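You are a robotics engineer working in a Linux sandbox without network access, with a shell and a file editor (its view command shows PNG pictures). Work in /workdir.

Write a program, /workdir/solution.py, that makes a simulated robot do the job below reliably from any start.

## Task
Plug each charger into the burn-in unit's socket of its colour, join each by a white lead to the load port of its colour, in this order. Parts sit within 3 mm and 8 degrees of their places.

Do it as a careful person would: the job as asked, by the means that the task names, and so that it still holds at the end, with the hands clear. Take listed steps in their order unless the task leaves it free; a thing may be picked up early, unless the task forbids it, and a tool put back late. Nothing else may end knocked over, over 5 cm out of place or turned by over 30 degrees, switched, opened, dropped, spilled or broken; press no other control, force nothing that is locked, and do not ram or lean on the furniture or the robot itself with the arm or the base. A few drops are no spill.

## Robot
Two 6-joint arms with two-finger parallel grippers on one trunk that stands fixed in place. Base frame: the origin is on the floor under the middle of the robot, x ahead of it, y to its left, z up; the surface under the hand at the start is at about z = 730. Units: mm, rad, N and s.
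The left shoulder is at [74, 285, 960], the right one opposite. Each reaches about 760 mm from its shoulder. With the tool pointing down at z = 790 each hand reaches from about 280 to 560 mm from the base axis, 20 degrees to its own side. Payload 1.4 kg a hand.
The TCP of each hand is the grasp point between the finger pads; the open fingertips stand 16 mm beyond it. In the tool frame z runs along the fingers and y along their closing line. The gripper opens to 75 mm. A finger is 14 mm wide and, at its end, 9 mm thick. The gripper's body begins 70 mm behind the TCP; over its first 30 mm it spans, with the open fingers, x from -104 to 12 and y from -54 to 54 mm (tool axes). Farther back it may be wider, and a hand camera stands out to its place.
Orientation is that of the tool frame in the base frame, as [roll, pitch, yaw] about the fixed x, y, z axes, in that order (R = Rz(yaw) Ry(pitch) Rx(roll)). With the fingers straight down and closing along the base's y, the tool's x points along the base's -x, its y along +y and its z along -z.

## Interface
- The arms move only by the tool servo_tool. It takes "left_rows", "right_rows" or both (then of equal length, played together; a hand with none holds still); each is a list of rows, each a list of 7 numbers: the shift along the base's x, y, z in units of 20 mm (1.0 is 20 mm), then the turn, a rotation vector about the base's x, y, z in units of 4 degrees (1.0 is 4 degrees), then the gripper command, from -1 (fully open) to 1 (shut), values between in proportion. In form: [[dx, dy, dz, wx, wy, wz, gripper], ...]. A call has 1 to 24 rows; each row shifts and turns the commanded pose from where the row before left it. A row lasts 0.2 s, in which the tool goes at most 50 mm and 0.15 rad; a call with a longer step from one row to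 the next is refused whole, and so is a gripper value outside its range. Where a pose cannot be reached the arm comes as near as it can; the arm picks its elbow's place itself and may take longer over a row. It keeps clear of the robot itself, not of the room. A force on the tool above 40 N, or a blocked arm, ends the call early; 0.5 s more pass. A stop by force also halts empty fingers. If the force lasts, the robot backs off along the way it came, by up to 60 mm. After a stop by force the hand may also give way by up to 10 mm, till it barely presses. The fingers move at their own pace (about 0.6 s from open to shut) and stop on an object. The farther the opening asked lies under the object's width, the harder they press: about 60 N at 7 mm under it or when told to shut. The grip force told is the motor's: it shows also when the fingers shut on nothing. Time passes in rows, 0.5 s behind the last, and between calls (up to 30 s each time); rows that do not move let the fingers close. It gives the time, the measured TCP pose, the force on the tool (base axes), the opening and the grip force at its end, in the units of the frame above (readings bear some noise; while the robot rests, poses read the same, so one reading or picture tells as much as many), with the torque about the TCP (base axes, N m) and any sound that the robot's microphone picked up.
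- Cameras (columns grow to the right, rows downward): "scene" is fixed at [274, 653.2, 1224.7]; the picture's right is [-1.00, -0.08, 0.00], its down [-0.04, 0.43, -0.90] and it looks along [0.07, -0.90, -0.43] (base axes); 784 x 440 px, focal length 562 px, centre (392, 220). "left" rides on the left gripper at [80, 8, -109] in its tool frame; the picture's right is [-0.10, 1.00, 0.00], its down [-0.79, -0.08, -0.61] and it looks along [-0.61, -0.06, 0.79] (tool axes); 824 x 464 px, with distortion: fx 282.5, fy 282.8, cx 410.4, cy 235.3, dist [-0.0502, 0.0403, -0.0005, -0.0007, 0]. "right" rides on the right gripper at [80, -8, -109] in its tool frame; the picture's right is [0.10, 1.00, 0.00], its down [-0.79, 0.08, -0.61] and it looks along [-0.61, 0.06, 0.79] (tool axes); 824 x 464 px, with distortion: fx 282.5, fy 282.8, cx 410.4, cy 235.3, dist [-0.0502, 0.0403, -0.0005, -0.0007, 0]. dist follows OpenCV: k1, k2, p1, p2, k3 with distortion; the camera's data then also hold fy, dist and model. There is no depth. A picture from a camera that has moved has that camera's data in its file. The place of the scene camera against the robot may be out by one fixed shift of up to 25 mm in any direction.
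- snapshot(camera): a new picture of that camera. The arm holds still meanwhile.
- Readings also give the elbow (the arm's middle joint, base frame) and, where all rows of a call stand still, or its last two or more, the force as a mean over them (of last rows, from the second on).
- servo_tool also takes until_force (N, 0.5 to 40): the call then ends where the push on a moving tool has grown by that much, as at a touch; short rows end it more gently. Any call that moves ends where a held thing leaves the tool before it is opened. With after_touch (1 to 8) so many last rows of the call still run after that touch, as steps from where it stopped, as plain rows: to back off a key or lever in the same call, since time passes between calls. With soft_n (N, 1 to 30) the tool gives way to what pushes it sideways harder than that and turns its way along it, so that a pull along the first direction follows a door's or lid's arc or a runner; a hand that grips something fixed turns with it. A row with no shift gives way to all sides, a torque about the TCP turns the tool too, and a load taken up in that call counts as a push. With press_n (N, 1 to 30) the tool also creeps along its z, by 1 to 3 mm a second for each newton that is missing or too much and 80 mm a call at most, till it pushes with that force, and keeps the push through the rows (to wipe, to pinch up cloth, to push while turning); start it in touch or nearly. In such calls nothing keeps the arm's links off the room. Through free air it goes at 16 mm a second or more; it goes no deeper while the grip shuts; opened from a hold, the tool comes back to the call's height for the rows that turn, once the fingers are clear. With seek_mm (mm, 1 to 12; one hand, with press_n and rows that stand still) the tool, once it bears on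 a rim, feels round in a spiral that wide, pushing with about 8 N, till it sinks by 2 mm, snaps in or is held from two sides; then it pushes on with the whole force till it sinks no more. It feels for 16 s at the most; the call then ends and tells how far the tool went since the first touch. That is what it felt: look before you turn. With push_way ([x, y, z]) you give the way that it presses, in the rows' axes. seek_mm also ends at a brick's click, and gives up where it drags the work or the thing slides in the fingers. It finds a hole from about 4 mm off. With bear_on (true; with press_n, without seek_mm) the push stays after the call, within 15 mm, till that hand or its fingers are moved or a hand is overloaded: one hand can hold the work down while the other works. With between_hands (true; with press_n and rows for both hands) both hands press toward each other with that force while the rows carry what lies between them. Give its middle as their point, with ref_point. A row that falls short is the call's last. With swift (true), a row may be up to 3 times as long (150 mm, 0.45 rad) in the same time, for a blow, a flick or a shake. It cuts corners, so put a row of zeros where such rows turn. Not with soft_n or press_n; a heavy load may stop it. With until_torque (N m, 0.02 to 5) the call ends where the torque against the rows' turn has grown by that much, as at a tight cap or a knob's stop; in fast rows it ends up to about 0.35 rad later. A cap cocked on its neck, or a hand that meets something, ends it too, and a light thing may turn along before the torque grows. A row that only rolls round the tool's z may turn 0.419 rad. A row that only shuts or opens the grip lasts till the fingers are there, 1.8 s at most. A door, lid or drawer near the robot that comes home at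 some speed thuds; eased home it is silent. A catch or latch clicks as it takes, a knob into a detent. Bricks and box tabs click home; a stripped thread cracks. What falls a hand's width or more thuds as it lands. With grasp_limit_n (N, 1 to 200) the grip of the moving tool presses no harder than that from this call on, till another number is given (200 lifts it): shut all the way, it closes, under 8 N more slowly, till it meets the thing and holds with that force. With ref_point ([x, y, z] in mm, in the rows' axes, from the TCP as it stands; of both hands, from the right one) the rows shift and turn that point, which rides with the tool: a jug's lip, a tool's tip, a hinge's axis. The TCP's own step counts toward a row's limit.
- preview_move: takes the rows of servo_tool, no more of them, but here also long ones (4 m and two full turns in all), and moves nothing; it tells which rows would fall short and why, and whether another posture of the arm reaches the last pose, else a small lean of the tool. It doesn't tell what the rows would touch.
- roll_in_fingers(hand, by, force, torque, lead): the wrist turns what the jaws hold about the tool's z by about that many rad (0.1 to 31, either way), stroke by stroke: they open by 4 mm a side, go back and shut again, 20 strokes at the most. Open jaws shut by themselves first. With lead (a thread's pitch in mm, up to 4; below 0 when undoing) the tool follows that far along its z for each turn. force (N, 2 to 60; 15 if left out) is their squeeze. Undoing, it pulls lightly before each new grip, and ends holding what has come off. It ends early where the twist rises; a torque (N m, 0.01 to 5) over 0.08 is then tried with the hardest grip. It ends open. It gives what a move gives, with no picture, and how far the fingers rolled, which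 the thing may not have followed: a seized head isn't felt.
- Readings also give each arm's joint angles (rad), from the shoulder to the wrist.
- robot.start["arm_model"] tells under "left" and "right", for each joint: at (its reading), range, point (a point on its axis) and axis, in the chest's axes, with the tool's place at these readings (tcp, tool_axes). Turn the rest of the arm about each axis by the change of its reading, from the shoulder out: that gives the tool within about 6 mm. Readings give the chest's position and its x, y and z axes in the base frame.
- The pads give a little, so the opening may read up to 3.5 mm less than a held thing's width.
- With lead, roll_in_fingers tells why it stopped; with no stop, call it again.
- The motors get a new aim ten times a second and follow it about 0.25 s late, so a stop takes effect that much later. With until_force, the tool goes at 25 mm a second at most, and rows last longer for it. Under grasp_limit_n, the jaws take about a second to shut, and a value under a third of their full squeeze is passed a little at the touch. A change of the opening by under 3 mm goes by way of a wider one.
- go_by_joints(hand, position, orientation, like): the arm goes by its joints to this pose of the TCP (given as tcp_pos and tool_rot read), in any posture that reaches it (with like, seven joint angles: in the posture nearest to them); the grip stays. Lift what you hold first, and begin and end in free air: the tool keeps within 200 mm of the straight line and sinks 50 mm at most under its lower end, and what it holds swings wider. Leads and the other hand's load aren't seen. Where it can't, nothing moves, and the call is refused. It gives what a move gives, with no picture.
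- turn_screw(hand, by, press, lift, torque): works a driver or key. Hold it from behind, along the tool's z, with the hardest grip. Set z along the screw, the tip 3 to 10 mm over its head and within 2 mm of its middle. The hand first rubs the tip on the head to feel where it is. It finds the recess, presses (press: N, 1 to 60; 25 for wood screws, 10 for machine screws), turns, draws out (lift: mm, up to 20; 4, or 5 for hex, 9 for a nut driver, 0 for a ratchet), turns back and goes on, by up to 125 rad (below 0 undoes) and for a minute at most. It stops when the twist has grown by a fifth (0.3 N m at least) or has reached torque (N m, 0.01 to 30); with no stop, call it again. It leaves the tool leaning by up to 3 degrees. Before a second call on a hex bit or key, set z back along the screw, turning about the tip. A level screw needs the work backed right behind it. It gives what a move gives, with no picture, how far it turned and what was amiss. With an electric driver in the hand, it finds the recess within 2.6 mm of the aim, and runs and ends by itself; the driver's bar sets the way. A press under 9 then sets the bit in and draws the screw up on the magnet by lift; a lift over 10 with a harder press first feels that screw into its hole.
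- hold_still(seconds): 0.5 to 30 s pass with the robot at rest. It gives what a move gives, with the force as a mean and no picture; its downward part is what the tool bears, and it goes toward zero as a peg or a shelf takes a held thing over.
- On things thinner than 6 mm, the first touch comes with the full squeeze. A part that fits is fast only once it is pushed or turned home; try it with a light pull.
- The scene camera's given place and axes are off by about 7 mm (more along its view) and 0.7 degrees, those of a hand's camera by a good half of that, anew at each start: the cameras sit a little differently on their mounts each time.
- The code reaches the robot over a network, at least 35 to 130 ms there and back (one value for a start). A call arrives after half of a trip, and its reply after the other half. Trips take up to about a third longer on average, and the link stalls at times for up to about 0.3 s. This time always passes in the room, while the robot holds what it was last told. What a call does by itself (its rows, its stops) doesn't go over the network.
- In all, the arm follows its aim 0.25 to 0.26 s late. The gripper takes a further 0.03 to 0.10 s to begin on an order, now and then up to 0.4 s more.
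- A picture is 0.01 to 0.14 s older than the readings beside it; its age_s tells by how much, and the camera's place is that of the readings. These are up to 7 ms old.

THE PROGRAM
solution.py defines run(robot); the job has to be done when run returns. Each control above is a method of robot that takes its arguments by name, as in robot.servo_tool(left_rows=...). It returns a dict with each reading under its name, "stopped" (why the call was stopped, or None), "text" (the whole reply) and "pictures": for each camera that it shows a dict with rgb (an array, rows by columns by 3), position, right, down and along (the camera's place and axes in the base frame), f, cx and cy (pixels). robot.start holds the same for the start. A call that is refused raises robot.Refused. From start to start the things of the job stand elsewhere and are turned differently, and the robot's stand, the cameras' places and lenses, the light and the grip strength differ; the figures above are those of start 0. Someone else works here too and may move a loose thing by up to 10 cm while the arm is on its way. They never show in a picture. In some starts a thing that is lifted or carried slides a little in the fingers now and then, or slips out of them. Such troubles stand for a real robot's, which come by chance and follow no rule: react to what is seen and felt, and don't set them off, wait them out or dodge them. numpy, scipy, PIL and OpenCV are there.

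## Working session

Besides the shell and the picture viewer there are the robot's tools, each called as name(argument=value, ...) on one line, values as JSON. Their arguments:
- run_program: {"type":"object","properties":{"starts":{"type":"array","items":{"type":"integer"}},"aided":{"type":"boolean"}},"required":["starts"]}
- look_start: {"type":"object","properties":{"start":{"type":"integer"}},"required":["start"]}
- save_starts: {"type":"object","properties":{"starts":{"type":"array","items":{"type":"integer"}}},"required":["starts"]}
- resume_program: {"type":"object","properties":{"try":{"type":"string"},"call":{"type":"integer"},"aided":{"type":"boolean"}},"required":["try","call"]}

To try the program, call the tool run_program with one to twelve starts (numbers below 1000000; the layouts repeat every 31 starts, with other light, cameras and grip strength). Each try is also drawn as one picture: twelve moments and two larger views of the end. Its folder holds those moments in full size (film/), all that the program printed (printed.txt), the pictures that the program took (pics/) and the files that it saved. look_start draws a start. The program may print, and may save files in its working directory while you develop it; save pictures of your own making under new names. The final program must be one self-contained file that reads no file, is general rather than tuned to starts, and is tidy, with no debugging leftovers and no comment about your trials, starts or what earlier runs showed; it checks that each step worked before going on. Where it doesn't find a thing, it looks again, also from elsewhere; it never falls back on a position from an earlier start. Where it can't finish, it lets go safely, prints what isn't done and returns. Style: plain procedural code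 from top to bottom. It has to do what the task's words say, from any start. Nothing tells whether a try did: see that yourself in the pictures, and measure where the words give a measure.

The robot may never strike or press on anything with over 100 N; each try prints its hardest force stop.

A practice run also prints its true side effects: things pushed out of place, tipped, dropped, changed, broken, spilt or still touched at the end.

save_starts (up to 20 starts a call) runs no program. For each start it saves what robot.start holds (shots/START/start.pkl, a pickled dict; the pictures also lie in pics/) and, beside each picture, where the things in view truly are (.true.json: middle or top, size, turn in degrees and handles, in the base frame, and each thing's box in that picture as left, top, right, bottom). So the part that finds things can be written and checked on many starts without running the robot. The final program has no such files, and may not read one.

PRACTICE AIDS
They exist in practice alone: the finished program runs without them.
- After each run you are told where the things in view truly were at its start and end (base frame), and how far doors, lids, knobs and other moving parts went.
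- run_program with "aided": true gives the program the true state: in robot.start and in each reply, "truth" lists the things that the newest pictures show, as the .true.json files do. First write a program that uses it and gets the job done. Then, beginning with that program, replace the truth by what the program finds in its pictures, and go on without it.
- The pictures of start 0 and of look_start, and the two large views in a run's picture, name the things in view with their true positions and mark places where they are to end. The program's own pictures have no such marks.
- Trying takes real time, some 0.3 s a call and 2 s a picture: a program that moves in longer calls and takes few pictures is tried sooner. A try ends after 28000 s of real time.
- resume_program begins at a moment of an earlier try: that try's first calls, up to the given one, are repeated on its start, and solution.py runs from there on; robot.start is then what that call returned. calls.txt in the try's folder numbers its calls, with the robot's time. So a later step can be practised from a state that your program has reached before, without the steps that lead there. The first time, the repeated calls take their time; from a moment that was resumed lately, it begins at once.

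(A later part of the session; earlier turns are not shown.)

```bash
cd /workdir; cat dev/vis.py
```

```text
import cv2
import numpy as np
from scipy.optimize import linear_sum_assignment
from scipy.spatial.transform import Rotation

# ---------------------------------------------------------------- poses

def pose(shift=(0, 0, 0), turn=(0, 0, 0)):
    """A 4 x 4 pose from a shift (mm) and a rotation vector (degrees)."""
    T = np.eye(4)
    T[:3, :3] = Rotation.from_rotvec(np.array(turn, float), degrees=True).as_matrix()
    T[:3, 3] = shift
    return T


def inv(T):
    return np.linalg.inv(T)


def apply(T, points):
    return np.asarray(points, float) @ T[:3, :3].T + T[:3, 3]


def six(T):
    """Shift and rotation vector of a pose, as six numbers."""
    return np.r_[T[:3, 3], Rotation.from_matrix(T[:3, :3]).as_rotvec(degrees=True)]


def difference(A, B):
    """The shift and the turn, in the outer frame's axes, that bring pose B onto pose A."""
    return np.r_[A[:3, 3] - B[:3, 3], six(A @ inv(B))[3:]]


def moved(T, by):
    return pose(T[:3, 3] + by[:3], by[3:]) @ pose(-T[:3, 3]) @ T


def raised(T, height):
    return pose((0, 0, height)) @ T


def heading_of(T):
    return np.degrees(np.arctan2(T[1, 0], T[0, 0]))


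def unit_length(v):
    return v / np.maximum(np.linalg.norm(v, axis=-1, keepdims=True), 1e-9)

# ---------------------------------------------------------------- pictures

def project(pic, points):
    """Pixels of points given in the camera's frame."""
    z = np.maximum(points[..., 2], 5.0)
    x, y = np.clip(points[..., 0] / z, -3, 3), np.clip(points[..., 1] / z, -3, 3)
    k1, k2, p1, p2, k3 = pic["dist"]
    r2 = x * x + y * y
    radial = 1 + r2 * (k1 + r2 * (k2 + r2 * k3))
    u = x * radial + 2 * p1 * x * y + p2 * (r2 + 2 * x * x)
    v = y * radial + p1 * (r2 + 2 * y * y) + 2 * p2 * x * y
    return np.stack([pic["f"] * u + pic["cx"] - 0.5, pic["fy"] * v + pic["cy"] - 0.5], -1)


def rays(pic, pixels):
    """Directions of sight through pixels, in the camera's frame."""
    lens = np.array([[pic["f"], 0, pic["cx"] - 0.5], [0, pic["fy"], pic["cy"] - 0.5], [0, 0, 1]])
    flat = cv2.undistortPoints(np.array(pixels, float).reshape(-1, 1, 2), lens, np.array(pic["dist"], float))
    return np.c_[flat.reshape(-1, 2), np.ones(len(flat))]


def sample(image, pixels):
    """Values of an image at a two-dimensional array of pixels."""
    pixels = pixels.astype(np.float32)
    return cv2.remap(image, pixels[..., 0], pixels[..., 1], cv2.INTER_CUBIC, borderMode=cv2.BORDER_REPLICATE)


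def in_view(pic, pixels):
    """Which pixels lie in the picture and aren't hidden by the hand."""
    rows, columns = pic["clear"].shape
    u, v = np.moveaxis(np.clip(np.round(pixels), 0, (columns - 1, rows - 1)).astype(int), -1, 0)
    return pic["clear"][v, u]


def add_layers(pic):
    """Grey images in each of which one kind of surface stands out bright."""
    rgb = cv2.GaussianBlur(pic["rgb"].astype(np.float32), (0, 0), 0.6)
    r, g, b = cv2.split(rgb)
    low, high = np.minimum(np.minimum(r, g), b), np.maximum(np.maximum(r, g), b)
    mat = np.median(r[:150] / (g[:150] + 1))
    pic["light"] = np.median(high[:150]) + 1
    pic["on mat"] = (r < (mat + 1) / 2 * g) & (b < g)
    pic["layers"] = {"white": low, "off mat": 2 * np.maximum(r - mat * g, 0), "bright": high, "dark": -high,
                     "yellow": r - b, "orange": r - b, "pink": r - g, "purple": b - g, "blue": b - g}
    pic["clear"] = np.pad(np.ones(np.subtract(g.shape, 6), bool), 3)


def paint(image, pixels, value):
    cv2.fillConvexPoly(image, cv2.convexHull(np.round(pixels).astype(np.int32)), float(value))


def hide(pic, bodies):
    """Mark what convex bodies cover; their corners are in the camera's frame."""
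    hidden = np.zeros(pic["clear"].shape, np.uint8)
    for corners in bodies:
        paint(hidden, project(pic, corners), 1)
    pic["clear"] = pic["clear"] & (cv2.dilate(hidden, np.ones((3, 3))) == 0)


def hide_hand(pic, tool, opening):
    fingers = [(part + (0, opening / 2, 0)) * (1, side, 1) for part in (FINGERTIP, FINGER_ROOT) for side in (-1, 1)]
    hide(pic, [apply(tool, corners) for corners in fingers + [PALM]])

# ---------------------------------------------------------------- outlines

def rectangle(x, y, z, width, height, corner, step, hole=False):
    """Points on the straight sides of a rectangle across x, and their outward directions."""
    points, outward = [], []
    for side in (-1, 1):
        for length, along, out in ((width, (0, 1, 0), (0, 0, side * height / 2)), (height, (0, 0, 1), (0, side * width / 2, 0))):
            n = max(2, round((length - 2 * corner) / step))
            t = ((np.arange(n) + 0.5) / n - 0.5) * (length - 2 * corner)
            points.append(np.add((x, y, z), out) + np.outer(t, along))
            outward.append(np.tile(np.sign(out), (n, 1)))
    return np.vstack(points), np.vstack(outward) * (-1.0 if hole else 1.0)


def flat_edges(pic, T, points, outward):
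    """Edges that are drawn on a face across x: their points and their outward directions in the picture."""
    here = project(pic, apply(T, points))
    along = project(pic, apply(T, points + 0.1 * np.cross(outward, (1, 0, 0)))) - here
    out = project(pic, apply(T, points + 0.1 * outward)) - here
    normals = unit_length(along[:, ::-1] * (1, -1))
    return points, normals * np.sign(np.sum(normals * out, 1))[:, None]


def silhouette(pic, T, vertices, step=1.5):
    """The outline of a convex body: its points and their outward directions in the picture."""
    pixels = project(pic, apply(T, vertices))
    ring = cv2.convexHull(pixels.astype(np.float32), returnPoints=False).ravel()
    sides = np.roll(pixels[ring], -1, 0) - pixels[ring]
    lengths = np.linalg.norm(sides, axis=1)
    ends = np.cumsum(lengths)
    at = np.linspace(0, ends[-1], int(np.clip(ends[-1] / step, 12, 300)), endpoint=False)
    k = np.searchsorted(ends, at, side="right")
    rest = ((ends[k] - at) / lengths[k])[:, None]
    points = vertices[ring[k]] * rest + vertices[np.roll(ring, -1)[k]] * (1 - rest)
    return points, unit_length(sides[k][:, ::-1] * (1, -1))


def rounded_body(rings, width, height, corner):
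    """Vertices of a body along x with a rounded cross-section; rings holds (x, inset)."""
    angles = np.radians(np.linspace(0, 90, 7 if corner > 4 else 4))
    vertices = []
    for x, inset in rings:
        radius = max(corner - inset, 0.0)
        y = width / 2 - inset - radius + radius * np.cos(angles)
        z = height / 2 - inset - radius + radius * np.sin(angles)
        vertices += [np.c_[np.full(len(y), x), sy * y, sz * z] for sy in (-1, 1) for sz in (-1, 1)]
    return np.vstack(vertices)


def find_edges(pic, layer, pixels, normals, reach):
    """For each outline point: how far out the layer drops most steeply, and by how much per pixel."""
    steps = np.arange(-reach - 1, reach + 1.01, 0.5)
    profile = sample(pic["layers"][layer], pixels[:, None] + steps[:, None] * normals[:, None])
    drop = profile[:, :-2] - profile[:, 2:]
    peak = (drop[:, 1:-1] >= drop[:, :-2]) & (drop[:, 1:-1] > drop[:, 2:])
    steps = steps[2:-2]
    merit = drop[:, 1:-1] * peak * (1 - 0.5 * (steps / reach) ** 2)
    if layer in ("white", "off mat"):
        merit = merit / (profile[:, 4:] + 10)
    k = np.argmax(merit, axis=1)
    i = np.arange(len(k))
    before, top, after = drop[i, k], drop[i, k + 1], drop[i, k + 2]
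    between = np.clip(0.5 * (before - after) / np.minimum(before - 2 * top + after, -1e-6), -1, 1)
    return steps[k] + 0.5 * between, top * peak[i, k] * in_view(pic, pixels)


def fit(pic, outline, T, expected, spread, reaches=(4, 3, 2, 1.5)):
    """Refine the pose T of a thing in the camera's frame till its outline lies on the picture's edges.

    The thing is expected at a pose, give or take spread (mm and degrees, in its own axes).
    Returns the pose and the share of the outline that agrees with the picture.
    """
    nudges = [pose(v[:3], v[3:]) for v in 0.01 * np.eye(6)]
    spread = np.array(spread, float)
    for reach in reaches:
        points, normals, targets, weights, shown = [], [], [], [], 0
        for layer, X, N in outline(pic, T):
            if len(X):
                pixels = project(pic, apply(T, X))
                shift, drop = find_edges(pic, layer, pixels, N, reach)
                shown += in_view(pic, pixels).sum()
                points.append(X), normals.append(N), targets.append(pixels + shift[:, None] * N)
                weights.append(np.clip((drop - 2.5) / 6, 0, 1))
        X, N, target, weight = np.vstack(points), np.vstack(normals), np.vstack(targets), np.concatenate(weights)
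        for scale in (reach / 2, reach / 4, max(reach / 6, 0.35)):
            pixels = project(pic, apply(T, X))
            miss = np.sum((target - pixels) * N, 1)
            J = np.stack([np.sum((project(pic, apply(T @ d, X)) - pixels) * N, 1) / 0.01 for d in nudges], 1)
            w = weight / (1 + (miss / scale) ** 2) ** 2
            step = np.linalg.solve(J.T @ (J * w[:, None]) + np.diag(spread ** -2),
                                   J.T @ (w * miss) - six(inv(expected) @ T) / spread ** 2)
            T = T @ pose(step[:3], step[3:])
    return T, np.sum(weight * (np.abs(miss) < 0.7)) / max(shown, 30)


def best_of(fits):
    return max(fits, key=lambda result: result[1])

# ---------------------------------------------------------------- the things' shapes

BAY_PITCH = 104.0
LOAD_OFFSET = -48.1
PORT_HEIGHT = 26.7
UNIT_LEFT, UNIT_RIGHT, UNIT_TOP = 250, -290, 74.3
BAYS = [(2 - k) * BAY_PITCH for k in range(5)]
HUES = {"orange": 26, "yellow": 50, "blue": 218, "purple": 276, "pink": 342}
CHARGER_LENGTH = 44.1
PLUG_LENGTH = 25.0
SIZES = {"charger": (38.0, 20.0), "wide": (17.0, 11.0), "narrow": (13.0, 10.0)}
LENGTHS = {"charger": CHARGER_LENGTH, "wide": PLUG_LENGTH, "narrow": PLUG_LENGTH}
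TIPS = {"charger": 16.0, "wide": 9.0, "narrow": 6.5}


def joined(pieces):
    return np.vstack([p[0] for p in pieces]), np.vstack([p[1] for p in pieces])


PLATE_EDGES = joined([edge for y in BAYS for edge in (
    rectangle(0, y, PORT_HEIGHT, 46.4, 26.5, 4.5, 4), rectangle(0, y + LOAD_OFFSET, PORT_HEIGHT, 20.5, 16.2, 3, 3),
    rectangle(0, y - 6.35, PORT_HEIGHT, 2.7, 7.6, 1, 3, True), rectangle(0, y + 6.35, PORT_HEIGHT, 2.7, 7.6, 1, 3, True),
    rectangle(0, y + LOAD_OFFSET, PORT_HEIGHT, 9.65, 3.6, 1.2, 2, True))]
    + [(np.array([(0, y, UNIT_TOP) for y in range(-284, 250, 7)]), np.tile((0, 0, -1.0), (77, 1)))])
PANEL_EDGES = joined([rectangle(0, y - 18.1, PORT_HEIGHT + 4.15, 96.2, 52.0, 5, 6) for y in BAYS])
CHARGER_BODY = rounded_body([(0, 2), (-0.6, 0.6), (-2, 0), (3 - CHARGER_LENGTH, 0)], 39.1, 20.1, 10.05)
CHARGER_CAP = rounded_body([(3 - CHARGER_LENGTH, 1.3), (0.5 - CHARGER_LENGTH, 1.3), (-CHARGER_LENGTH, 1.8)], 39.1, 20.1, 10.05)
CHARGER_PORT = rectangle(-CHARGER_LENGTH, 0, 0, 13.0, 5.3, 0.7, 0.7, True)
PLUG_RINGS = [(0, 1.5), (-0.45, 0.45), (-1.5, 0), (1.5 - PLUG_LENGTH, 0), (0.45 - PLUG_LENGTH, 0.45), (-PLUG_LENGTH, 1.5)]
PLUG_BODIES = {kind: rounded_body(PLUG_RINGS, *SIZES[kind], 1.5) for kind in ("wide", "narrow")}
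PLUG_TIPS = {"wide": rounded_body([(0, 0), (8.6, 0)], 11.8, 4.5, 0.3), "narrow": rounded_body([(0, 0), (6.4, 0)], 8.2, 2.5, 1.2)}
PLUG_TAIL = rounded_body([(-PLUG_LENGTH, 0), (-PLUG_LENGTH - 10, 0.9)], 7, 7, 3.5)
FINGERTIP = np.array([(6, 0, 16), (6, 2.6, 16), (-6, 0, 16), (-6, 2.6, 16), (-25, 0, -8), (7.5, 0, -8), (7.5, 6, -8)])
FINGER_ROOT = np.array([(-25, 0, -8), (7.5, 0, -8), (7.5, 8, -8), (10, 22, -45), (12, 22, -72), (12, 0, -72), (-71, 0, -60)])
PALM = np.array([(x, y, z) for x, z in ((11, -70), (21, -115), (-20, -70)) for y in (-37, 37)])


def box_of(kind, margin=0.0):
    """The corners of a part's body, whose front is at x = 0."""
    y, z = np.divide(SIZES[kind], 2) + margin
    return np.array([(x, sy * y, sz * z) for x in (margin, -LENGTHS[kind] - margin) for sy in (-1, 1) for sz in (-1, 1)])


def without(pic, unit, parts):
    """The picture less what some parts cover; unit is the unit's pose in the camera's frame."""
    rest = dict(pic)
    hide(rest, [apply(unit @ part["pose"], box_of(part["kind"], 1.5)) for part in parts])
    return rest


def unit_outline(pic, T):
    return [("white", *flat_edges(pic, T, *PLATE_EDGES)), ("bright", *flat_edges(pic, T, *PANEL_EDGES))]


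def charger_outline(colour):
    def outline(pic, T):
        X, N = silhouette(pic, T, CHARGER_BODY)
        body = X[:, 0] > 3.5 - CHARGER_LENGTH
        if inv(T)[0, 3] > -CHARGER_LENGTH - 10:
            return [(colour, X, N)]
        Y, M = silhouette(pic, T, CHARGER_CAP)
        cap = Y[:, 0] < 0.6 - CHARGER_LENGTH
        return [(colour, X[body], N[body]), ("white", Y[cap], M[cap]), ("white", *flat_edges(pic, T, *CHARGER_PORT))]
    return outline


def plug_outline(kind, layer):
    def outline(pic, T):
        pieces = [silhouette(pic, T, body, 1.2) for body in (PLUG_BODIES[kind], PLUG_TIPS[kind], PLUG_TAIL)]
        pixels = [project(pic, apply(T, X)) for X, N in pieces]
        edges = []
        for k, (X, N) in enumerate(pieces):
            free = X[:, 0] > -PLUG_LENGTH - 8
            for j in {0, 1, 2} - {k}:
                outside = np.max(pixels[k] @ pieces[j][1].T - np.sum(pixels[j] * pieces[j][1], 1), axis=1)
                free &= outside > (1 if k else -0.7)
            edges.append((X[free], N[free]))
        return [(layer, *joined(edges))]
    return outline


def outline_of(thing, layer="white"):
    return charger_outline(thing["colour"]) if thing["kind"] == "charger" else plug_outline(thing["kind"], layer)


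def finger_outline(opening):
    def outline(pic, T):
        edges = [silhouette(pic, T, (FINGERTIP + (0, opening / 2, 0)) * (1, side, 1), 0.7) for side in (-1, 1)]
        return [("dark", X[X[:, 2] > -5], N[X[:, 2] > -5]) for X, N in edges]
    return outline


def slide_onto(pic, outline, T, span, rolls=(0,)):
    """Swing a pose about the camera, by up to span degrees, to where its outline meets the most edges."""
    swings = np.arange(-span, span + 0.1, 0.5)
    turns = np.array([(a, b, c) for a in swings for b in swings for c in rolls])
    score = -0.1 * np.sum(turns ** 2, 1)
    for layer, X, N in outline(pic, T):
        pixels = project(pic, apply(T, X))
        seen = in_view(pic, pixels)
        if seen.any():
            per_degree = np.array([project(pic, apply(pose(turn=axis) @ T, X[seen])) - pixels[seen] for axis in np.eye(3)])
            spots, image = pixels[seen] + np.tensordot(turns, per_degree, 1), pic["layers"][layer]
            score += np.clip(sample(image, spots - 1.6 * N[seen]) - sample(image, spots + 1.6 * N[seen]), -10, 20).sum(1)
    return pose(turn=turns[np.argmax(score)]) @ T


def told_camera(pic):
    """The camera's pose in the base frame, as the robot tells it."""
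    T = pose(pic["position"])
    T[:3, :3] = Rotation.from_matrix(np.column_stack([pic["right"], pic["down"], pic["along"]])).as_matrix()
    return T


def socket_plates(pic, facing):
    """Middles, in the camera's frame, of the pale plates that show two slots."""
    found = []
    for level in np.geomspace(30, 220, 14):
        contours, tree = cv2.findContours(np.uint8(pic["layers"]["white"] > level), cv2.RETR_CCOMP, cv2.CHAIN_APPROX_NONE)
        holes = np.bincount(tree[0][:, 3] + 1, minlength=len(contours) + 1)[1:] if contours else []
        for k in np.flatnonzero(np.equal(holes, 2)):
            sight = rays(pic, contours[k])
            hull = cv2.convexHull(np.float32(sight[:, :2]))
            area = cv2.contourArea(np.float32(sight[:, :2]))
            if area * pic["f"] ** 2 > 200 and area > 0.9 * cv2.contourArea(hull):
                m = cv2.moments(hull)
                ray = np.array([m["m10"] / m["m00"], m["m01"] / m["m00"], 1])
                place = ray * np.sqrt(1130 * abs(ray @ facing) / area)
                if all(np.linalg.norm(place - other) > 40 for other in found):
                    found.append(place)
    return found


def search_unit(pic):
    """The unit's pose in the camera's frame, found without knowing where it stands, and how well it fits."""
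    ahead, left, up = told_camera(pic)[:3, :3]
    plates = sorted(socket_plates(pic, ahead), key=lambda p: -p @ left)
    best = (None, 0.0)
    for k, first in enumerate(plates):
        for last in plates[k + 1:]:
            apart = np.linalg.norm(first - last) / BAY_PITCH
            bays = round(apart)
            y = unit_length(first - last)
            if not 1 <= bays <= 4 or abs(apart / bays - 1) > 0.12 or y @ left < 0.85:
                continue
            T = np.eye(4)
            x = unit_length(np.cross(y, up))
            T[:3, :3] = np.column_stack([x, y, np.cross(x, y)])
            for bay in BAYS[:5 - bays]:
                T[:3, 3] = first * bays / apart - T[:3, :3] @ (0, bay, PORT_HEIGHT)
                best = best_of([best, fit(pic, unit_outline, T, T, (30, 30, 30, 5, 5, 8), (5, 3, 2, 1.5))])
    return best
```

```bash
cd /workdir; cat dev/find.py
```

```text
# ---------------------------------------------------------------- finding things on the table

MAP_CORNER = np.array([-380, -420])
MAP_POINTS = np.dstack(np.mgrid[0:380, 0:860]) + MAP_CORNER
MAP_X, MAP_Y = MAP_POINTS[..., 0], MAP_POINTS[..., 1]


def top_view(pic, image, height):
    """An image laid onto a level plane: one cell a millimetre, rows along the unit's x, columns along its y."""
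    points = apply(inv(pic["camera"]), np.dstack([MAP_POINTS, np.full(MAP_X.shape, height)]))
    pixels = project(pic, points)
    seen = in_view(pic, pixels) & (np.linalg.norm(points, axis=2) < np.minimum(2.2 * points[..., 2], 520))
    return sample(np.float32(image), pixels) * seen


def on_map(image, points):
    """Values of a map under points of the unit's frame."""
    cells = np.clip(np.round(points[..., :2] - MAP_CORNER), 0, np.subtract(MAP_X.shape, 1)).astype(int)
    return image[cells[..., 0], cells[..., 1]]


def paleness(pic):
    """From 0 on the mat to 1 on white things, whatever the light."""
    surround = cv2.medianBlur(np.uint8(pic["layers"]["bright"]), 61).astype(np.float32)
    return np.clip(pic["layers"]["white"] / np.clip(surround, 0.6 * pic["light"], 1.3 * pic["light"]) - 0.7, 0, 1)


def lying(kind, x, y, heading):
    return pose((x, y, SIZES[kind][1] / 2), (0, 0, heading))


def middle_of(thing):
    return apply(thing["pose"], (-LENGTHS[thing["kind"]] / 2, 0, 0))


def best_lying(pic, guesses):
    """Of several guesses at a lying thing, the one that fits the picture best, with its pose refined."""
    results = []
    for guess in guesses:
        length = LENGTHS[guess["kind"]]
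        expected = inv(pic["camera"]) @ guess["pose"] @ pose((length / 2, 0, 0))
        T, share = fit(pic, outline_of(guess, "off mat"), expected, expected, (15, 15, 0.7, 0.5, 0.5, 12), (6, 5, 4, 3, 2, 1.5))
        axis = project(pic, apply(T, np.linspace((-length - 20, 0, 0), (20, 0, 0), 20)))
        merit = share * (1 + in_view(pic, axis).mean()) / 2
        if guess["kind"] == "charger":  # Its white cap tells the back from the front.
            cap = project(pic, apply(T, np.linspace((1 - length, -8, 8.5), (1 - length, 8, 8.5), 9)))[None]
            low, high = (sample(pic["layers"][layer], cap) for layer in ("white", "bright"))
            merit += 0.5 * np.mean(np.clip((2 * low - high) / pic["light"], 0, 1) * in_view(pic, cap))
        results.append(dict(guess, pose=pic["camera"] @ T, share=share, merit=merit))
    return max(results, key=lambda thing: thing["merit"])


def plug_pattern(heading):
    """What a plug and the first of its cable look like from above, about the middle of its body."""
    x, y = np.moveaxis(np.dstack(np.mgrid[-36:37, -36:37]) @ pose(turn=(0, 0, heading))[:2, :2], 2, 0)
    y = np.abs(y)
    body, cable = (np.abs(x) < 12) & (y < 5.5), (x < -13) & (x > -32) & (y < 2.5)
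    around = (np.abs(x) < 12) & (y > 12) & (y < 16) | (x < -19) & (x > -32) & (y > 6) & (y < 11) | (x > 26) & (x < 34) & (y < 6)
    return np.float32(0.65 * body / body.sum() + 0.35 * cable / cable.sum() - 0.7 * around / around.sum())


def find_plugs(pic):
    """The plugs that lie in view."""
    pale = top_view(pic, paleness(pic), 7)
    matches = np.array([cv2.filter2D(pale, -1, plug_pattern(heading)) for heading in range(0, 360, 10)])
    best = matches.max(0)
    found = []
    for i, j in np.argwhere((best > 0.7) & (best == cv2.dilate(best, np.ones((13, 13)))) & (MAP_X < -12)):
        heading = 10 * np.argmax(matches[:, i, j])
        found.append(best_lying(pic, [{"kind": kind, "pose": lying(kind, *MAP_POINTS[i, j], heading)} for kind in PLUG_BODIES]))
    return found


def hue_offset(rgb, hue):
    hsv = cv2.cvtColor(np.float32(rgb), cv2.COLOR_RGB2HSV)
    return np.where(hsv[..., 1] > 0.2, np.abs((hsv[..., 0] - hue + 180) % 360 - 180), 180)


def find_chargers(pic, colour):
    """The chargers of a colour that lie in view."""
    patches = (top_view(pic, hue_offset(pic["rgb"], HUES[colour]) < 18, 14) > 0.5) & (MAP_X < -8) & (MAP_Y < UNIT_LEFT + 90)
    patches = cv2.morphologyEx(np.uint8(patches), cv2.MORPH_OPEN, np.ones((9, 9)))
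    stats, middles = cv2.connectedComponentsWithStats(patches)[2:]
    found = []
    for area, middle in zip(stats[1:, cv2.CC_STAT_AREA], middles[1:, ::-1] + MAP_CORNER):
        if 700 < area < 4000:
            found.append(best_lying(pic, [{"kind": "charger", "colour": colour, "pose": lying("charger", *middle, heading)}
                                          for heading in range(0, 360, 30)]))
            top = np.array([[(x, y, 10) for x in range(-34, -8, 4) for y in range(-9, 10, 3)]])
            pixels = project(pic, apply(inv(pic["camera"]) @ found[-1]["pose"], top))
            found[-1]["rgb"] = sample(pic["rgb"], pixels)[:, np.argsort(~in_view(pic, pixels)[0], kind="stable")[:25]]
    return found


def one_of_each(chargers, colours):
    """The chargers that best go with these colours, each given its colour."""
    offsets = np.reshape([np.median(hue_offset(thing["rgb"], HUES[colour])) for thing in chargers for colour in colours], (len(chargers), len(colours)))
    merits = np.reshape([thing["merit"] for thing in chargers], (-1, 1))
    pairs = zip(*linear_sum_assignment(np.minimum(offsets, 30) ** 2 - 500 * merits))
    return [dict(chargers[i], colour=colours[j]) for i, j in pairs if offsets[i, j] < 22]


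def bay_colours(pic):
    """The colour of each bay's panel, from left to right."""
    spots = np.array([[(0, y + across, up) for across in range(-60, 25, 3) for up in (39, 53)] for y in BAYS])
    pixels = project(pic, apply(inv(pic["camera"]), spots))
    rgb, seen = sample(pic["rgb"], pixels), in_view(pic, pixels)
    votes = np.array([np.sum((hue_offset(rgb, hue) < 16) & seen, 1) for hue in HUES.values()])
    return [list(HUES)[k] for k in linear_sum_assignment(votes.T, maximize=True)[1]]


def cable_tracks(pic, plug, shortest=175, longest=285):
    """Where smooth white tracks end that start at a plug, unless told of about a lead's length: x, y, heading and cost."""
    pale = cv2.GaussianBlur(top_view(pic, paleness(pic), 2), (0, 0), 1)
    eye = pic["camera"][:3, 3]
    behind = apply(plug, [(-PLUG_LENGTH - 6, 0, 0), (-PLUG_LENGTH - 10, 0, 0)]) - eye
    first, second = (eye + behind * (2 - eye[2]) / behind[:, 2:])[:, :2]
    tracks = np.array([[*second, np.arctan2(*(second - first)[::-1]), 0]])
    bends = np.radians([-28, -14, -6, 0, 6, 14, 28])
    ends = []
    for length in range(0, longest, 3):
        bend = np.tile(bends, len(tracks))
        tracks = np.repeat(tracks, len(bends), 0)
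        tracks[:, 2] += bend
        tracks[:, :2] += 3 * np.c_[np.cos(tracks[:, 2]), np.sin(tracks[:, 2])]
        tracks[:, 3] += 1 - np.minimum(on_map(pale, tracks) / 0.6, 1) + 4 * bend ** 2
        tracks = tracks[np.argsort(tracks[:, 3])]
        distinct = np.unique(np.round(tracks[:, :3] / (2, 2, 0.2)), axis=0, return_index=True)[1]
        tracks = tracks[np.sort(distinct)[:800]]
        if length > shortest:
            ends.append(tracks)
    return np.vstack(ends)


def lead_cost(tracks, plug):
    """How far the best of these tracks is from being a cable that runs into this lying plug."""
    apart = np.linalg.norm(tracks[:, :2] - apply(plug, (-PLUG_LENGTH - 10, 0, 0))[:2], axis=1)
    askew = 1 - np.cos(tracks[:, 2] - np.radians(heading_of(plug)))
    return np.min(tracks[:, 3] + np.maximum(apart - 3, 0) / 2 + 10 * askew)


def paint_thing(image, thing, margin, value):
    corners = apply(thing["pose"], box_of(thing["kind"], margin))
    paint(image, (corners[:, :2] - MAP_CORNER)[:, ::-1], value)


def height_map(table, leave_out):
    """How high things stand on the table, all but one."""
    heights = table["clutter"].copy()
    for thing in sorted(table["lying"] + table["plugged"], key=lambda thing: thing["pose"][2, 3]):
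        if thing is not leave_out:
            top = thing["pose"][2, 3] + SIZES[thing["kind"]][1] / 2
            paint_thing(heights, thing, 1, top)
            if thing["kind"] != "charger":
                tail = apply(thing["pose"], PLUG_TAIL)[:, :2]
                if sum(other["colour"] == thing.get("colour") for other in table["plugged"]) == 3:
                    tail = np.vstack([tail, tail * (0, 1) - (130, 0)])  # A joined lead arches out from its sockets.
                paint(heights, (tail - MAP_CORNER)[:, ::-1], top - 2)
    return heights


def read_table(pics, colours, plugged):
    """What pictures from above show: the lying things, the bare mat and the height of whatever else is there."""
    found = []
    pics = [without(pic, inv(pic["camera"]), plugged) for pic in pics]
    for pic in pics:
        finds = find_plugs(pic) + [thing for colour in colours for thing in find_chargers(pic, colour)]
        finds = [thing for thing in finds if thing["share"] > 0.4 and thing["merit"] > (0.8 if "colour" in thing else 0.55)]
        cables = top_view(without(pic, inv(pic["camera"]), finds), paleness(pic), 2) > 0.6
        found += [dict(thing, cables=cables) for thing in finds]
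    things = []
    for thing in sorted(found, key=lambda t: -t["merit"]):
        others = things + [part for part in plugged if part["kind"] == "charger"]
        apart = [np.linalg.norm((middle_of(thing) - middle_of(other))[:2]) / SIZES[other["kind"]][0] for other in others]
        if min(apart, default=1) > 0.75:
            things.append(thing)
    chargers = one_of_each([thing for thing in things if thing["kind"] == "charger"], colours)
    things = chargers + [thing for thing in things if thing["kind"] != "charger"]
    seen = np.any([top_view(pic, pic["clear"], 0) > 0.5 for pic in pics], 0)
    bare = np.any([cv2.erode(top_view(pic, pic["on mat"], 0), np.ones((5, 5))) > 0.5 for pic in pics], 0)
    beside = (MAP_Y > UNIT_LEFT) | (MAP_Y < UNIT_RIGHT)
    bulky = cv2.morphologyEx(np.uint8(seen & ~bare & beside), cv2.MORPH_OPEN, np.ones((25, 25)))
    for thing in things:
        bulky[np.linalg.norm(MAP_POINTS - middle_of(thing)[:2], axis=2) < 40] = 0
    clutter = bulky * (30 + cv2.distanceTransform(bulky, cv2.DIST_L2, 3))
    clutter[-1, ~beside[-1]] = UNIT_TOP
    table = {"pics": pics, "lying": things, "plugged": plugged, "bare": bare, "clutter": clutter}
    P_("  table", show(table))  #D
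    return table


def free_places(table, thing, near, least_x, keep_clear):
    """A few places with room for a thing and the fingers, best first, none before the sockets at keep_clear."""
    kind, bare = thing["kind"], np.uint8(table["bare"])
    paint_thing(bare, dict(thing, pose=thing["pose"] @ pose((TIPS[kind], 0, 0))), 6, 1)
    paint_thing(bare, thing, 9, 1)
    bare[height_map(table, thing) > 0] = 0
    cost = np.linalg.norm((MAP_POINTS - near) * (1.5, 1), axis=2) + np.linalg.norm(MAP_POINTS - thing["pose"][:2, 3], axis=2) / 4
    for aside, ahead, penalty in ((21, 12, 50), (14, 6, 100), (4, 2, np.inf)):
        left, behind = int(SIZES[kind][0] / 2 + aside), int(LENGTHS[kind] + 4)
        kernel = np.ones((behind + int(TIPS[kind] + ahead), 2 * left))
        cost[cv2.erode(bare, kernel, anchor=(left, behind)) == 0] += penalty
    cost[(MAP_X < least_x) | (MAP_X > -28) | (MAP_Y > UNIT_LEFT - 22) | (MAP_Y < UNIT_RIGHT)] = np.inf
    for y in keep_clear:
        cost[(np.abs(MAP_Y - y) < 52) & (MAP_X > -105)] = np.inf
    places = []
    while len(places) < 6 and np.isfinite(cost.min()):
        places.append((cost.min(), MAP_POINTS.reshape(-1, 2)[np.argmin(cost)]))
        cost[np.linalg.norm(MAP_POINTS - places[-1][1], axis=2) < 35] = np.inf
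    return places
```

```bash
cd /workdir; cat dev/ctl.py; cat dev/rec.py; cat dev/build.sh
```

```text
# ---------------------------------------------------------------- arms

STIFFNESS = np.array([300, 300, 300, 300, 12, 12, 12]) * 1000.0
TRUNK_FRONT = 212.0
ERROR_SPREAD = np.array([1000, 1000, 1000, 0.3, 0.3, 2, 0.7, 0.7, 0.001, 1.5, 5, 5, 5])
FIX_SPREAD = np.array([2, 2, 2, 0.4, 0.4, 0.4])


def tool_pose(shift, tilt, yaw=0.0):
    """The tool with its fingers down, leaning ahead by tilt."""
    return pose(shift, (0, 0, yaw)) @ pose(turn=(0, 180 - tilt, 0))


def take_readings(arm, reply):
    name = arm["name"]
    arm["read"] = pose(reply[name + "_tcp_pos"])
    arm["read"][:3, :3] = Rotation.from_euler("xyz", reply[name + "_tool_rot"]).as_matrix()
    arm["opening"] = reply[name + "_grip_width"]
    arm["angles"] = np.degrees(reply[name + "_joint angles"])
    arm["heard"] += str(reply.get("heard", ""))
    arm["time"] = reply["time_s"]
    arm["force"] = np.array(reply[name + "_contact_force"])  #D


def new_arm(robot, name, plugged):
    arm = {"robot": robot, "name": name, "side": 1 if name == "left" else -1, "plugged": plugged,
           "grip": -1.0, "fixes": [], "errors": np.zeros(13), "failed grasps": [], "roll": 0.0, "heard": ""}
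    take_readings(arm, robot.start)
    arm["aim"] = arm["read"]
    return arm


def row_between(arm, start, goal):
    return np.r_[difference(goal, start) / (20, 20, 20, 4, 4, 4), arm["grip"]]


def follow(arm, goals, step=30.0, **options):
    """Lead the command through poses in the base frame; False if the arm was stopped or fell short."""
    rows = []
    for goal in goals:
        row = row_between(arm, arm["aim"], goal)
        n = int(1 + max(np.linalg.norm(row[:3]) * 20 / step, np.linalg.norm(row[3:6]) * 4 / 6))
        rows += [[*(row[:6] / n).tolist(), arm["grip"]]] * n
        arm["aim"] = goal
    for k in range(0, len(rows), 24):
        reply = arm["robot"].servo_tool(**{arm["name"] + "_rows": rows[k:k + 24]}, **options)
        take_readings(arm, reply)
        if reply["stopped"] or "out of reach" in reply["text"]:
            P_(arm["robot"].n, "   STOP", arm["name"], note(arm["robot"])[:200], arm["force"])  #D
            arm["aim"] = arm["read"]
            return False
    return True


def travel(arm, *goals, step=30.0):
    """Go from where the tool has got to through poses in the base frame, and come to rest at the last."""
    arm["aim"] = arm["read"]
    return follow(arm, goals + goals[-1:] * 2, step)


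def set_opening(arm, opening, wait=True):
    arm["grip"] = float(np.clip(1 - opening / 37.5, -1, 1))
    if wait:
        follow(arm, [arm["aim"]] * 2)


def holds(arm):
    return arm["grip"] == 1 and arm["opening"] > 0.8


def chain(arm, angles):
    """The tool's pose at these joint angles, and how it shifts and turns for a degree of each joint."""
    model = arm["robot"].start["arm_model"][arm["name"]]
    T, axes, points = np.eye(4), [], []
    for angle, at, point, axis in zip(angles, model["at"], model["point"], model["axis"]):
        axes.append(T[:3, :3] @ axis)
        points.append(apply(T, point))
        T = T @ pose(point, (angle - np.degrees(at)) * np.array(axis)) @ pose(-np.array(point))
    tool = pose(model["tcp"])
    tool[:3, :3] = np.transpose(model["tool_axes"])
    tool, axes[2] = T @ tool, np.zeros(3)  # The third of the seven joints that are told doesn't move.
    return tool, np.hstack([np.radians(np.cross(axes, tool[:3, 3] - points)), axes]).T


def to_unit(arm):
    """The learnt pose of the readings' frame in the unit's."""
    return pose(arm["errors"][:3], arm["errors"][3:6])


def skew(arm, angles):
    """How the learnt offsets of the joints set the tool off from its reading, in its own axes."""
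    return inv(chain(arm, angles)[0]) @ chain(arm, angles + arm["errors"][6:])[0]


def learn_errors(arm):
    """Refine the unit's place and the joints' offsets so that they explain the fixes."""
    for robust in (0, 0, 1, 1) if len(arm["fixes"]) < 3 else (1, 1):
        weights, pull = np.diag(ERROR_SPREAD ** -2), -arm["errors"] / ERROR_SPREAD ** 2
        for angles, read, true in arm["fixes"]:
            T = to_unit(arm) @ read @ skew(arm, angles)
            turns = np.vstack([np.radians(np.cross(np.eye(3), T[:3, 3] - arm["errors"][:3])).T, np.eye(3)])
            J = np.hstack([np.eye(6, 3), turns, chain(arm, angles + arm["errors"][6:])[1]]) / FIX_SPREAD[:, None]
            miss = difference(true, T) / FIX_SPREAD
            trust = 1 / (1 + robust * miss @ miss / 12)
            weights, pull = weights + trust * J.T @ J, pull + trust * J.T @ miss
        arm["errors"] = arm["errors"] + np.linalg.solve(weights, pull)


def note_fix(arm, true, sure):
    """Note where the tool truly is in the unit's frame; a sure fix at a new posture is also learnt from."""
    if sure and all(np.abs(arm["angles"] - fix[0]).max() > 7 for fix in arm["fixes"]):
        arm["fixes"].append((arm["angles"], arm["read"], true))
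        learn_errors(arm)
    arm["miss"] = difference(true, to_unit(arm) @ arm["read"] @ skew(arm, arm["angles"]))


def in_unit(arm):
    """Where the tool truly is in the unit's frame."""
    return moved(to_unit(arm) @ arm["read"] @ skew(arm, arm["angles"]), arm["miss"])


def in_base(arm, T):
    """The reading at which the tool truly stands at a pose in the unit's frame."""
    goal, angles, scale = inv(to_unit(arm)) @ moved(T, -arm["miss"]), arm["angles"], np.repeat((1, 4), 3)
    shift = chain(arm, angles)[0] @ inv(arm["read"])
    for _ in range(8):
        tool, J = chain(arm, angles + arm["errors"][6:])
        J, miss = J * scale[:, None], difference(shift @ goal, tool) * scale
        step = np.linalg.solve(J.T @ J + 0.1 * np.eye(7), J.T @ miss)
        angles = angles + step / max(1, np.abs(step).max() / 25)
    return goal @ inv(skew(arm, angles))


def unit_place(arms):
    """Where the middle of the unit's face is in the base frame."""
    return in_base(arms["right"], tool_pose((0, 0, 0), 40))[:2, 3]


def go(arm, *goals, step=30.0):
    """Go through poses in the unit's frame and come to rest at the last."""
    return travel(arm, *[in_base(arm, goal) for goal in goals], step=step)


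def in_reach(arm, *goals):
    """Whether the arm gets through poses in the unit's frame, with some way to spare about the last."""
    park(arm["other"])
    last = goals[-1]
    spare = [pose((x, y, 0)) @ pose(last[:3, 3], (0, 0, turn)) @ pose(-last[:3, 3]) @ last
             for x, y, turn in ((10, -10 * arm["side"], 6), (-8, 0, -6))]
    poses = [arm["read"]] + [in_base(arm, goal) for goal in [*goals, *spare]]
    if any((T @ arm["mount"])[0, 3] < TRUNK_FRONT for T in poses[1:-2]):
        return False
    rows = [row_between(arm, a, b).tolist() for a, b in zip(poses, poses[1:])]
    try:
        return "every row is in reach" in arm["robot"].preview_move(**{arm["name"] + "_rows": rows})["text"]
    except arm["robot"].Refused:
        return False


def rise(arm):
    """Draw the hand up, clear of all that is on the table."""
    height = in_unit(arm)[2, 3] if arm["fixes"] else np.inf
    if height < 90:
        go(arm, raised(in_unit(arm), 95 - height))


def park(arm):
    goal = tool_pose((300, 330 * arm["side"], 970), 0)
    for _ in range(3):
        if np.linalg.norm(arm["read"][:3, 3] - goal[:3, 3]) > 25:
            rise(arm)
            travel(arm, goal)


def touch_down(arm, goal):
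    """Lower the hand to a pose in the unit's frame, the last of the way slowly, till it meets the table."""
    arm["aim"], goal = arm["read"], in_base(arm, goal)
    heights = np.r_[np.linspace(max(arm["read"][2, 3] - goal[2, 3], 5), 5, 5), np.arange(4.4, -6.5, -0.6)]
    follow(arm, [raised(goal, height) for height in heights], until_force=6)


def wound_up(arm, force, tip):
    """How far the command must lead the tool, in tool axes, for its soft joints to push with a force at a tip."""
    tool, J = chain(arm, arm["angles"])
    torques = np.degrees(J[:3].T @ force) + J[3:].T @ np.cross(tool[:3, :3] @ tip, force)
    return inv(tool) @ chain(arm, arm["angles"] + np.degrees(torques / STIFFNESS))[0]

# ---------------------------------------------------------------- looking

def photo(arm):
    pic = dict(arm["robot"].snapshot(camera=arm["name"])["pictures"][arm["name"]])
    add_layers(pic)
    return pic


def look(arm):
    """A picture, with the camera's pose in the unit's frame as the unit's face shows it."""
    pic = photo(arm)
    hide_hand(pic, inv(arm["mount"]), arm["opening"])
    camera = in_unit(arm) @ arm["mount"]
    spread = (15, 15, 15, 2, 2 if camera[2, 3] > 75 else 0.05, 2)  # From low down the face hardly shows the pitch.
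    searches = [((0, 0, 0), 1.5, (0,))] + [(shift, 5, range(-4, 5)) for shift in [(0, 0, 0), *10 * np.eye(3), *-10 * np.eye(3)]]
    T, share, enough = None, 0, 0.7 if holds(arm) else 0.92  # A held part hides some of the face.
    for shift, span, rolls in searches:
        start = slide_onto(pic, unit_outline, inv(pose(shift) @ camera), span, rolls)
        for _ in range(2):
            face = without(pic, start, arm["plugged"].values())
            start, agreed = fit(face, unit_outline, start, inv(camera), spread, (6, 4, 4, 3, 3, 2, 1.5))
            if T is None or agreed > share + 0.01:
                T, share = start, agreed
            if share > enough:
                break
        if share > enough:
            break
    pic["fixed"] = share > 0.55
    if pic["fixed"]:
        note_fix(arm, inv(T) @ inv(arm["mount"]), share > 0.8)
    pic["camera"] = in_unit(arm) @ arm["mount"]
    pic["note"] = "U%.2f %.1f" % (share, np.linalg.norm(inv(T)[:3, 3] - camera[:3, 3]))  #D
    return pic


def get_bearings(arm):
    """Find the unit, and where the camera truly sits on the hand; gives the picture, or None without the unit."""
    y, yaw = (40, -15) if arm["name"] == "left" else (-190, 0)
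    for x, aside, z in ((380, 0, 890), (350, -60, 920), (400, 50, 880), (330, 0, 960)):
        travel(arm, tool_pose((x, y + aside, z), 50, yaw))
        pic = photo(arm)
        told = inv(told_camera(pic)) @ arm["read"]
        outline = finger_outline(arm["opening"])
        starts = [slide_onto(pic, outline, pose((0, 0, farther)) @ told, 5) for farther in range(-12, 13, 4)]
        T, fingers = best_of(fit(pic, outline, start, told, (8, 8, 8, 0.3, 0.3, 0.3), (4, 3, 2, 1.5, 1.5)) for start in starts)
        unit, share = search_unit(pic)
        P_("bearings %.2f %.2f" % (fingers, share), six(inv(T)))  #D
        if share > 0.75 and fingers > 0.65:
            arm["mount"], pic["camera"] = inv(T), inv(unit)
            note_fix(arm, inv(unit) @ T, True)
            return pic
    return None


def survey(arms, thorough):
    """Pictures of the table from above by the right hand's camera, from more places if thorough."""
    arm = arms["right"]
    park(arms["left"])
    rise(arm)
    set_opening(arm, 0, wait=False)
    places = [(330, 190, 130), (300, 90, 160), (330, 0, 130), (300, -110, 160), (330, -220, 130)]
    pics = []
    for x, y, z in places if thorough else places[1::2]:
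        goal = tool_pose((x - unit_place(arms)[0], y, z), 10)
        if go(arm, goal) or go(arm, goal):
            pics.append(look(arm))
    P_(arm["robot"].n, "t=%d SURVEY" % arm["robot"].t, [p["note"] for p in pics])  #D
    return [pic for pic in pics if pic["fixed"]] or [look(arm)]

import pickle, time, os, traceback
np.set_printoptions(precision=1, suppress=True, linewidth=250)
class Rec:
    def __init__(s,robot):
        s.robot=robot; s.start=robot.start; s.Refused=robot.Refused; s.log=[]; s.n=0; s.t=0; s.moved=None; s.last=robot.start
    def __getattr__(s,name):
        f=getattr(s.robot,name)
        def call(**k):
            r=f(**k); s.n+=1; s.last=r; s.t=r.get('time_s',s.t); s.moved=r if name=='servo_tool' else s.moved
            s.log.append((name,k,{a:(b if a!='pictures' else {c:{x:y for x,y in p.items() if x!='rgb'} for c,p in b.items()}) for a,b in r.items()}))
            if s.n>LIMIT[0]: raise SystemError('call limit')
            return r
        return call
LIMIT=[1200]
def save_state(name,rb,**k):
    arms=k['arms']; k['arms']={h:{x:y for x,y in a.items() if x not in('robot','other')} for h,a in arms.items()}
    pickle.dump(k,open(name+'.pkl','wb')); P_('STATE',name,'call',rb.n)
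def load_state(f,rb):
    k=pickle.load(open(f,'rb'))
    for a in k['arms'].values(): a['robot']=rb
    A=k['arms']; A['left']['other'],A['right']['other']=A['right'],A['left']
    return k
work=run
def run(robot):
    rb=Rec(robot)
    try: work(rb)
    except Exception: P_(traceback.format_exc()); print('EXC')
    finally: pickle.dump((dict(rb.start,pictures=None),rb.log),open('log.pkl','wb')); P_('END',rb.n,rb.t)
LOG=[]
def P_(*a):
    if not LOG: LOG.append(open('out.txt','w'))
    print(*a,file=LOG[0],flush=True)
def note(rb):
    return ' | '.join(l for l in rb.moved['text'].split('\n') if not l.startswith(('left_','right_','chest','right joints','left joints','time_s')))
NT=[0]
def show(table):
    NT[0]+=1
    pickle.dump(dict(table,lying=[{k:v for k,v in t.items() if k!='cables'} for t in table['lying']],pics=[{k:v for k,v in p.items() if k not in('layers','on mat')} for p in table['pics']],clutter=np.uint8(np.minimum(table['clutter'],255))),open('table%02d.pkl'%NT[0],'wb'))
    return '#%d '%NT[0]+' '.join('%s(%d,%d,%d)%d'%(t.get('colour',t['kind'])[:2],*t['pose'][:2,3],heading_of(t['pose']),100*t['share']) for t in sorted(table['lying'],key=lambda t:(t['kind']!='charger',-t['pose'][1,3])))
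def truth_near(arm,T):
    ts=[t for t in arm['robot'].last.get('truth',[]) if 'lead' not in t['name']]
    if not ts: return ''
    p=in_base(arm,T@pose((-12,0,0)))[:3,3]; t=min(ts,key=lambda t:np.linalg.norm(t['centre']-p))
    return '%s%s y%s t%s'%(t['name'][:2],[int(v) for v in t['centre']],t.get('yaw',0)+90,t.get('tilt')) if np.linalg.norm(t['centre']-p)<45 else ''
cd /workdir; cat dev/vis.py dev/find.py dev/ctl.py dev/act.py dev/rec.py $1 > solution.py; python -c "import ast;ast.parse(open('solution.py').read())"
```

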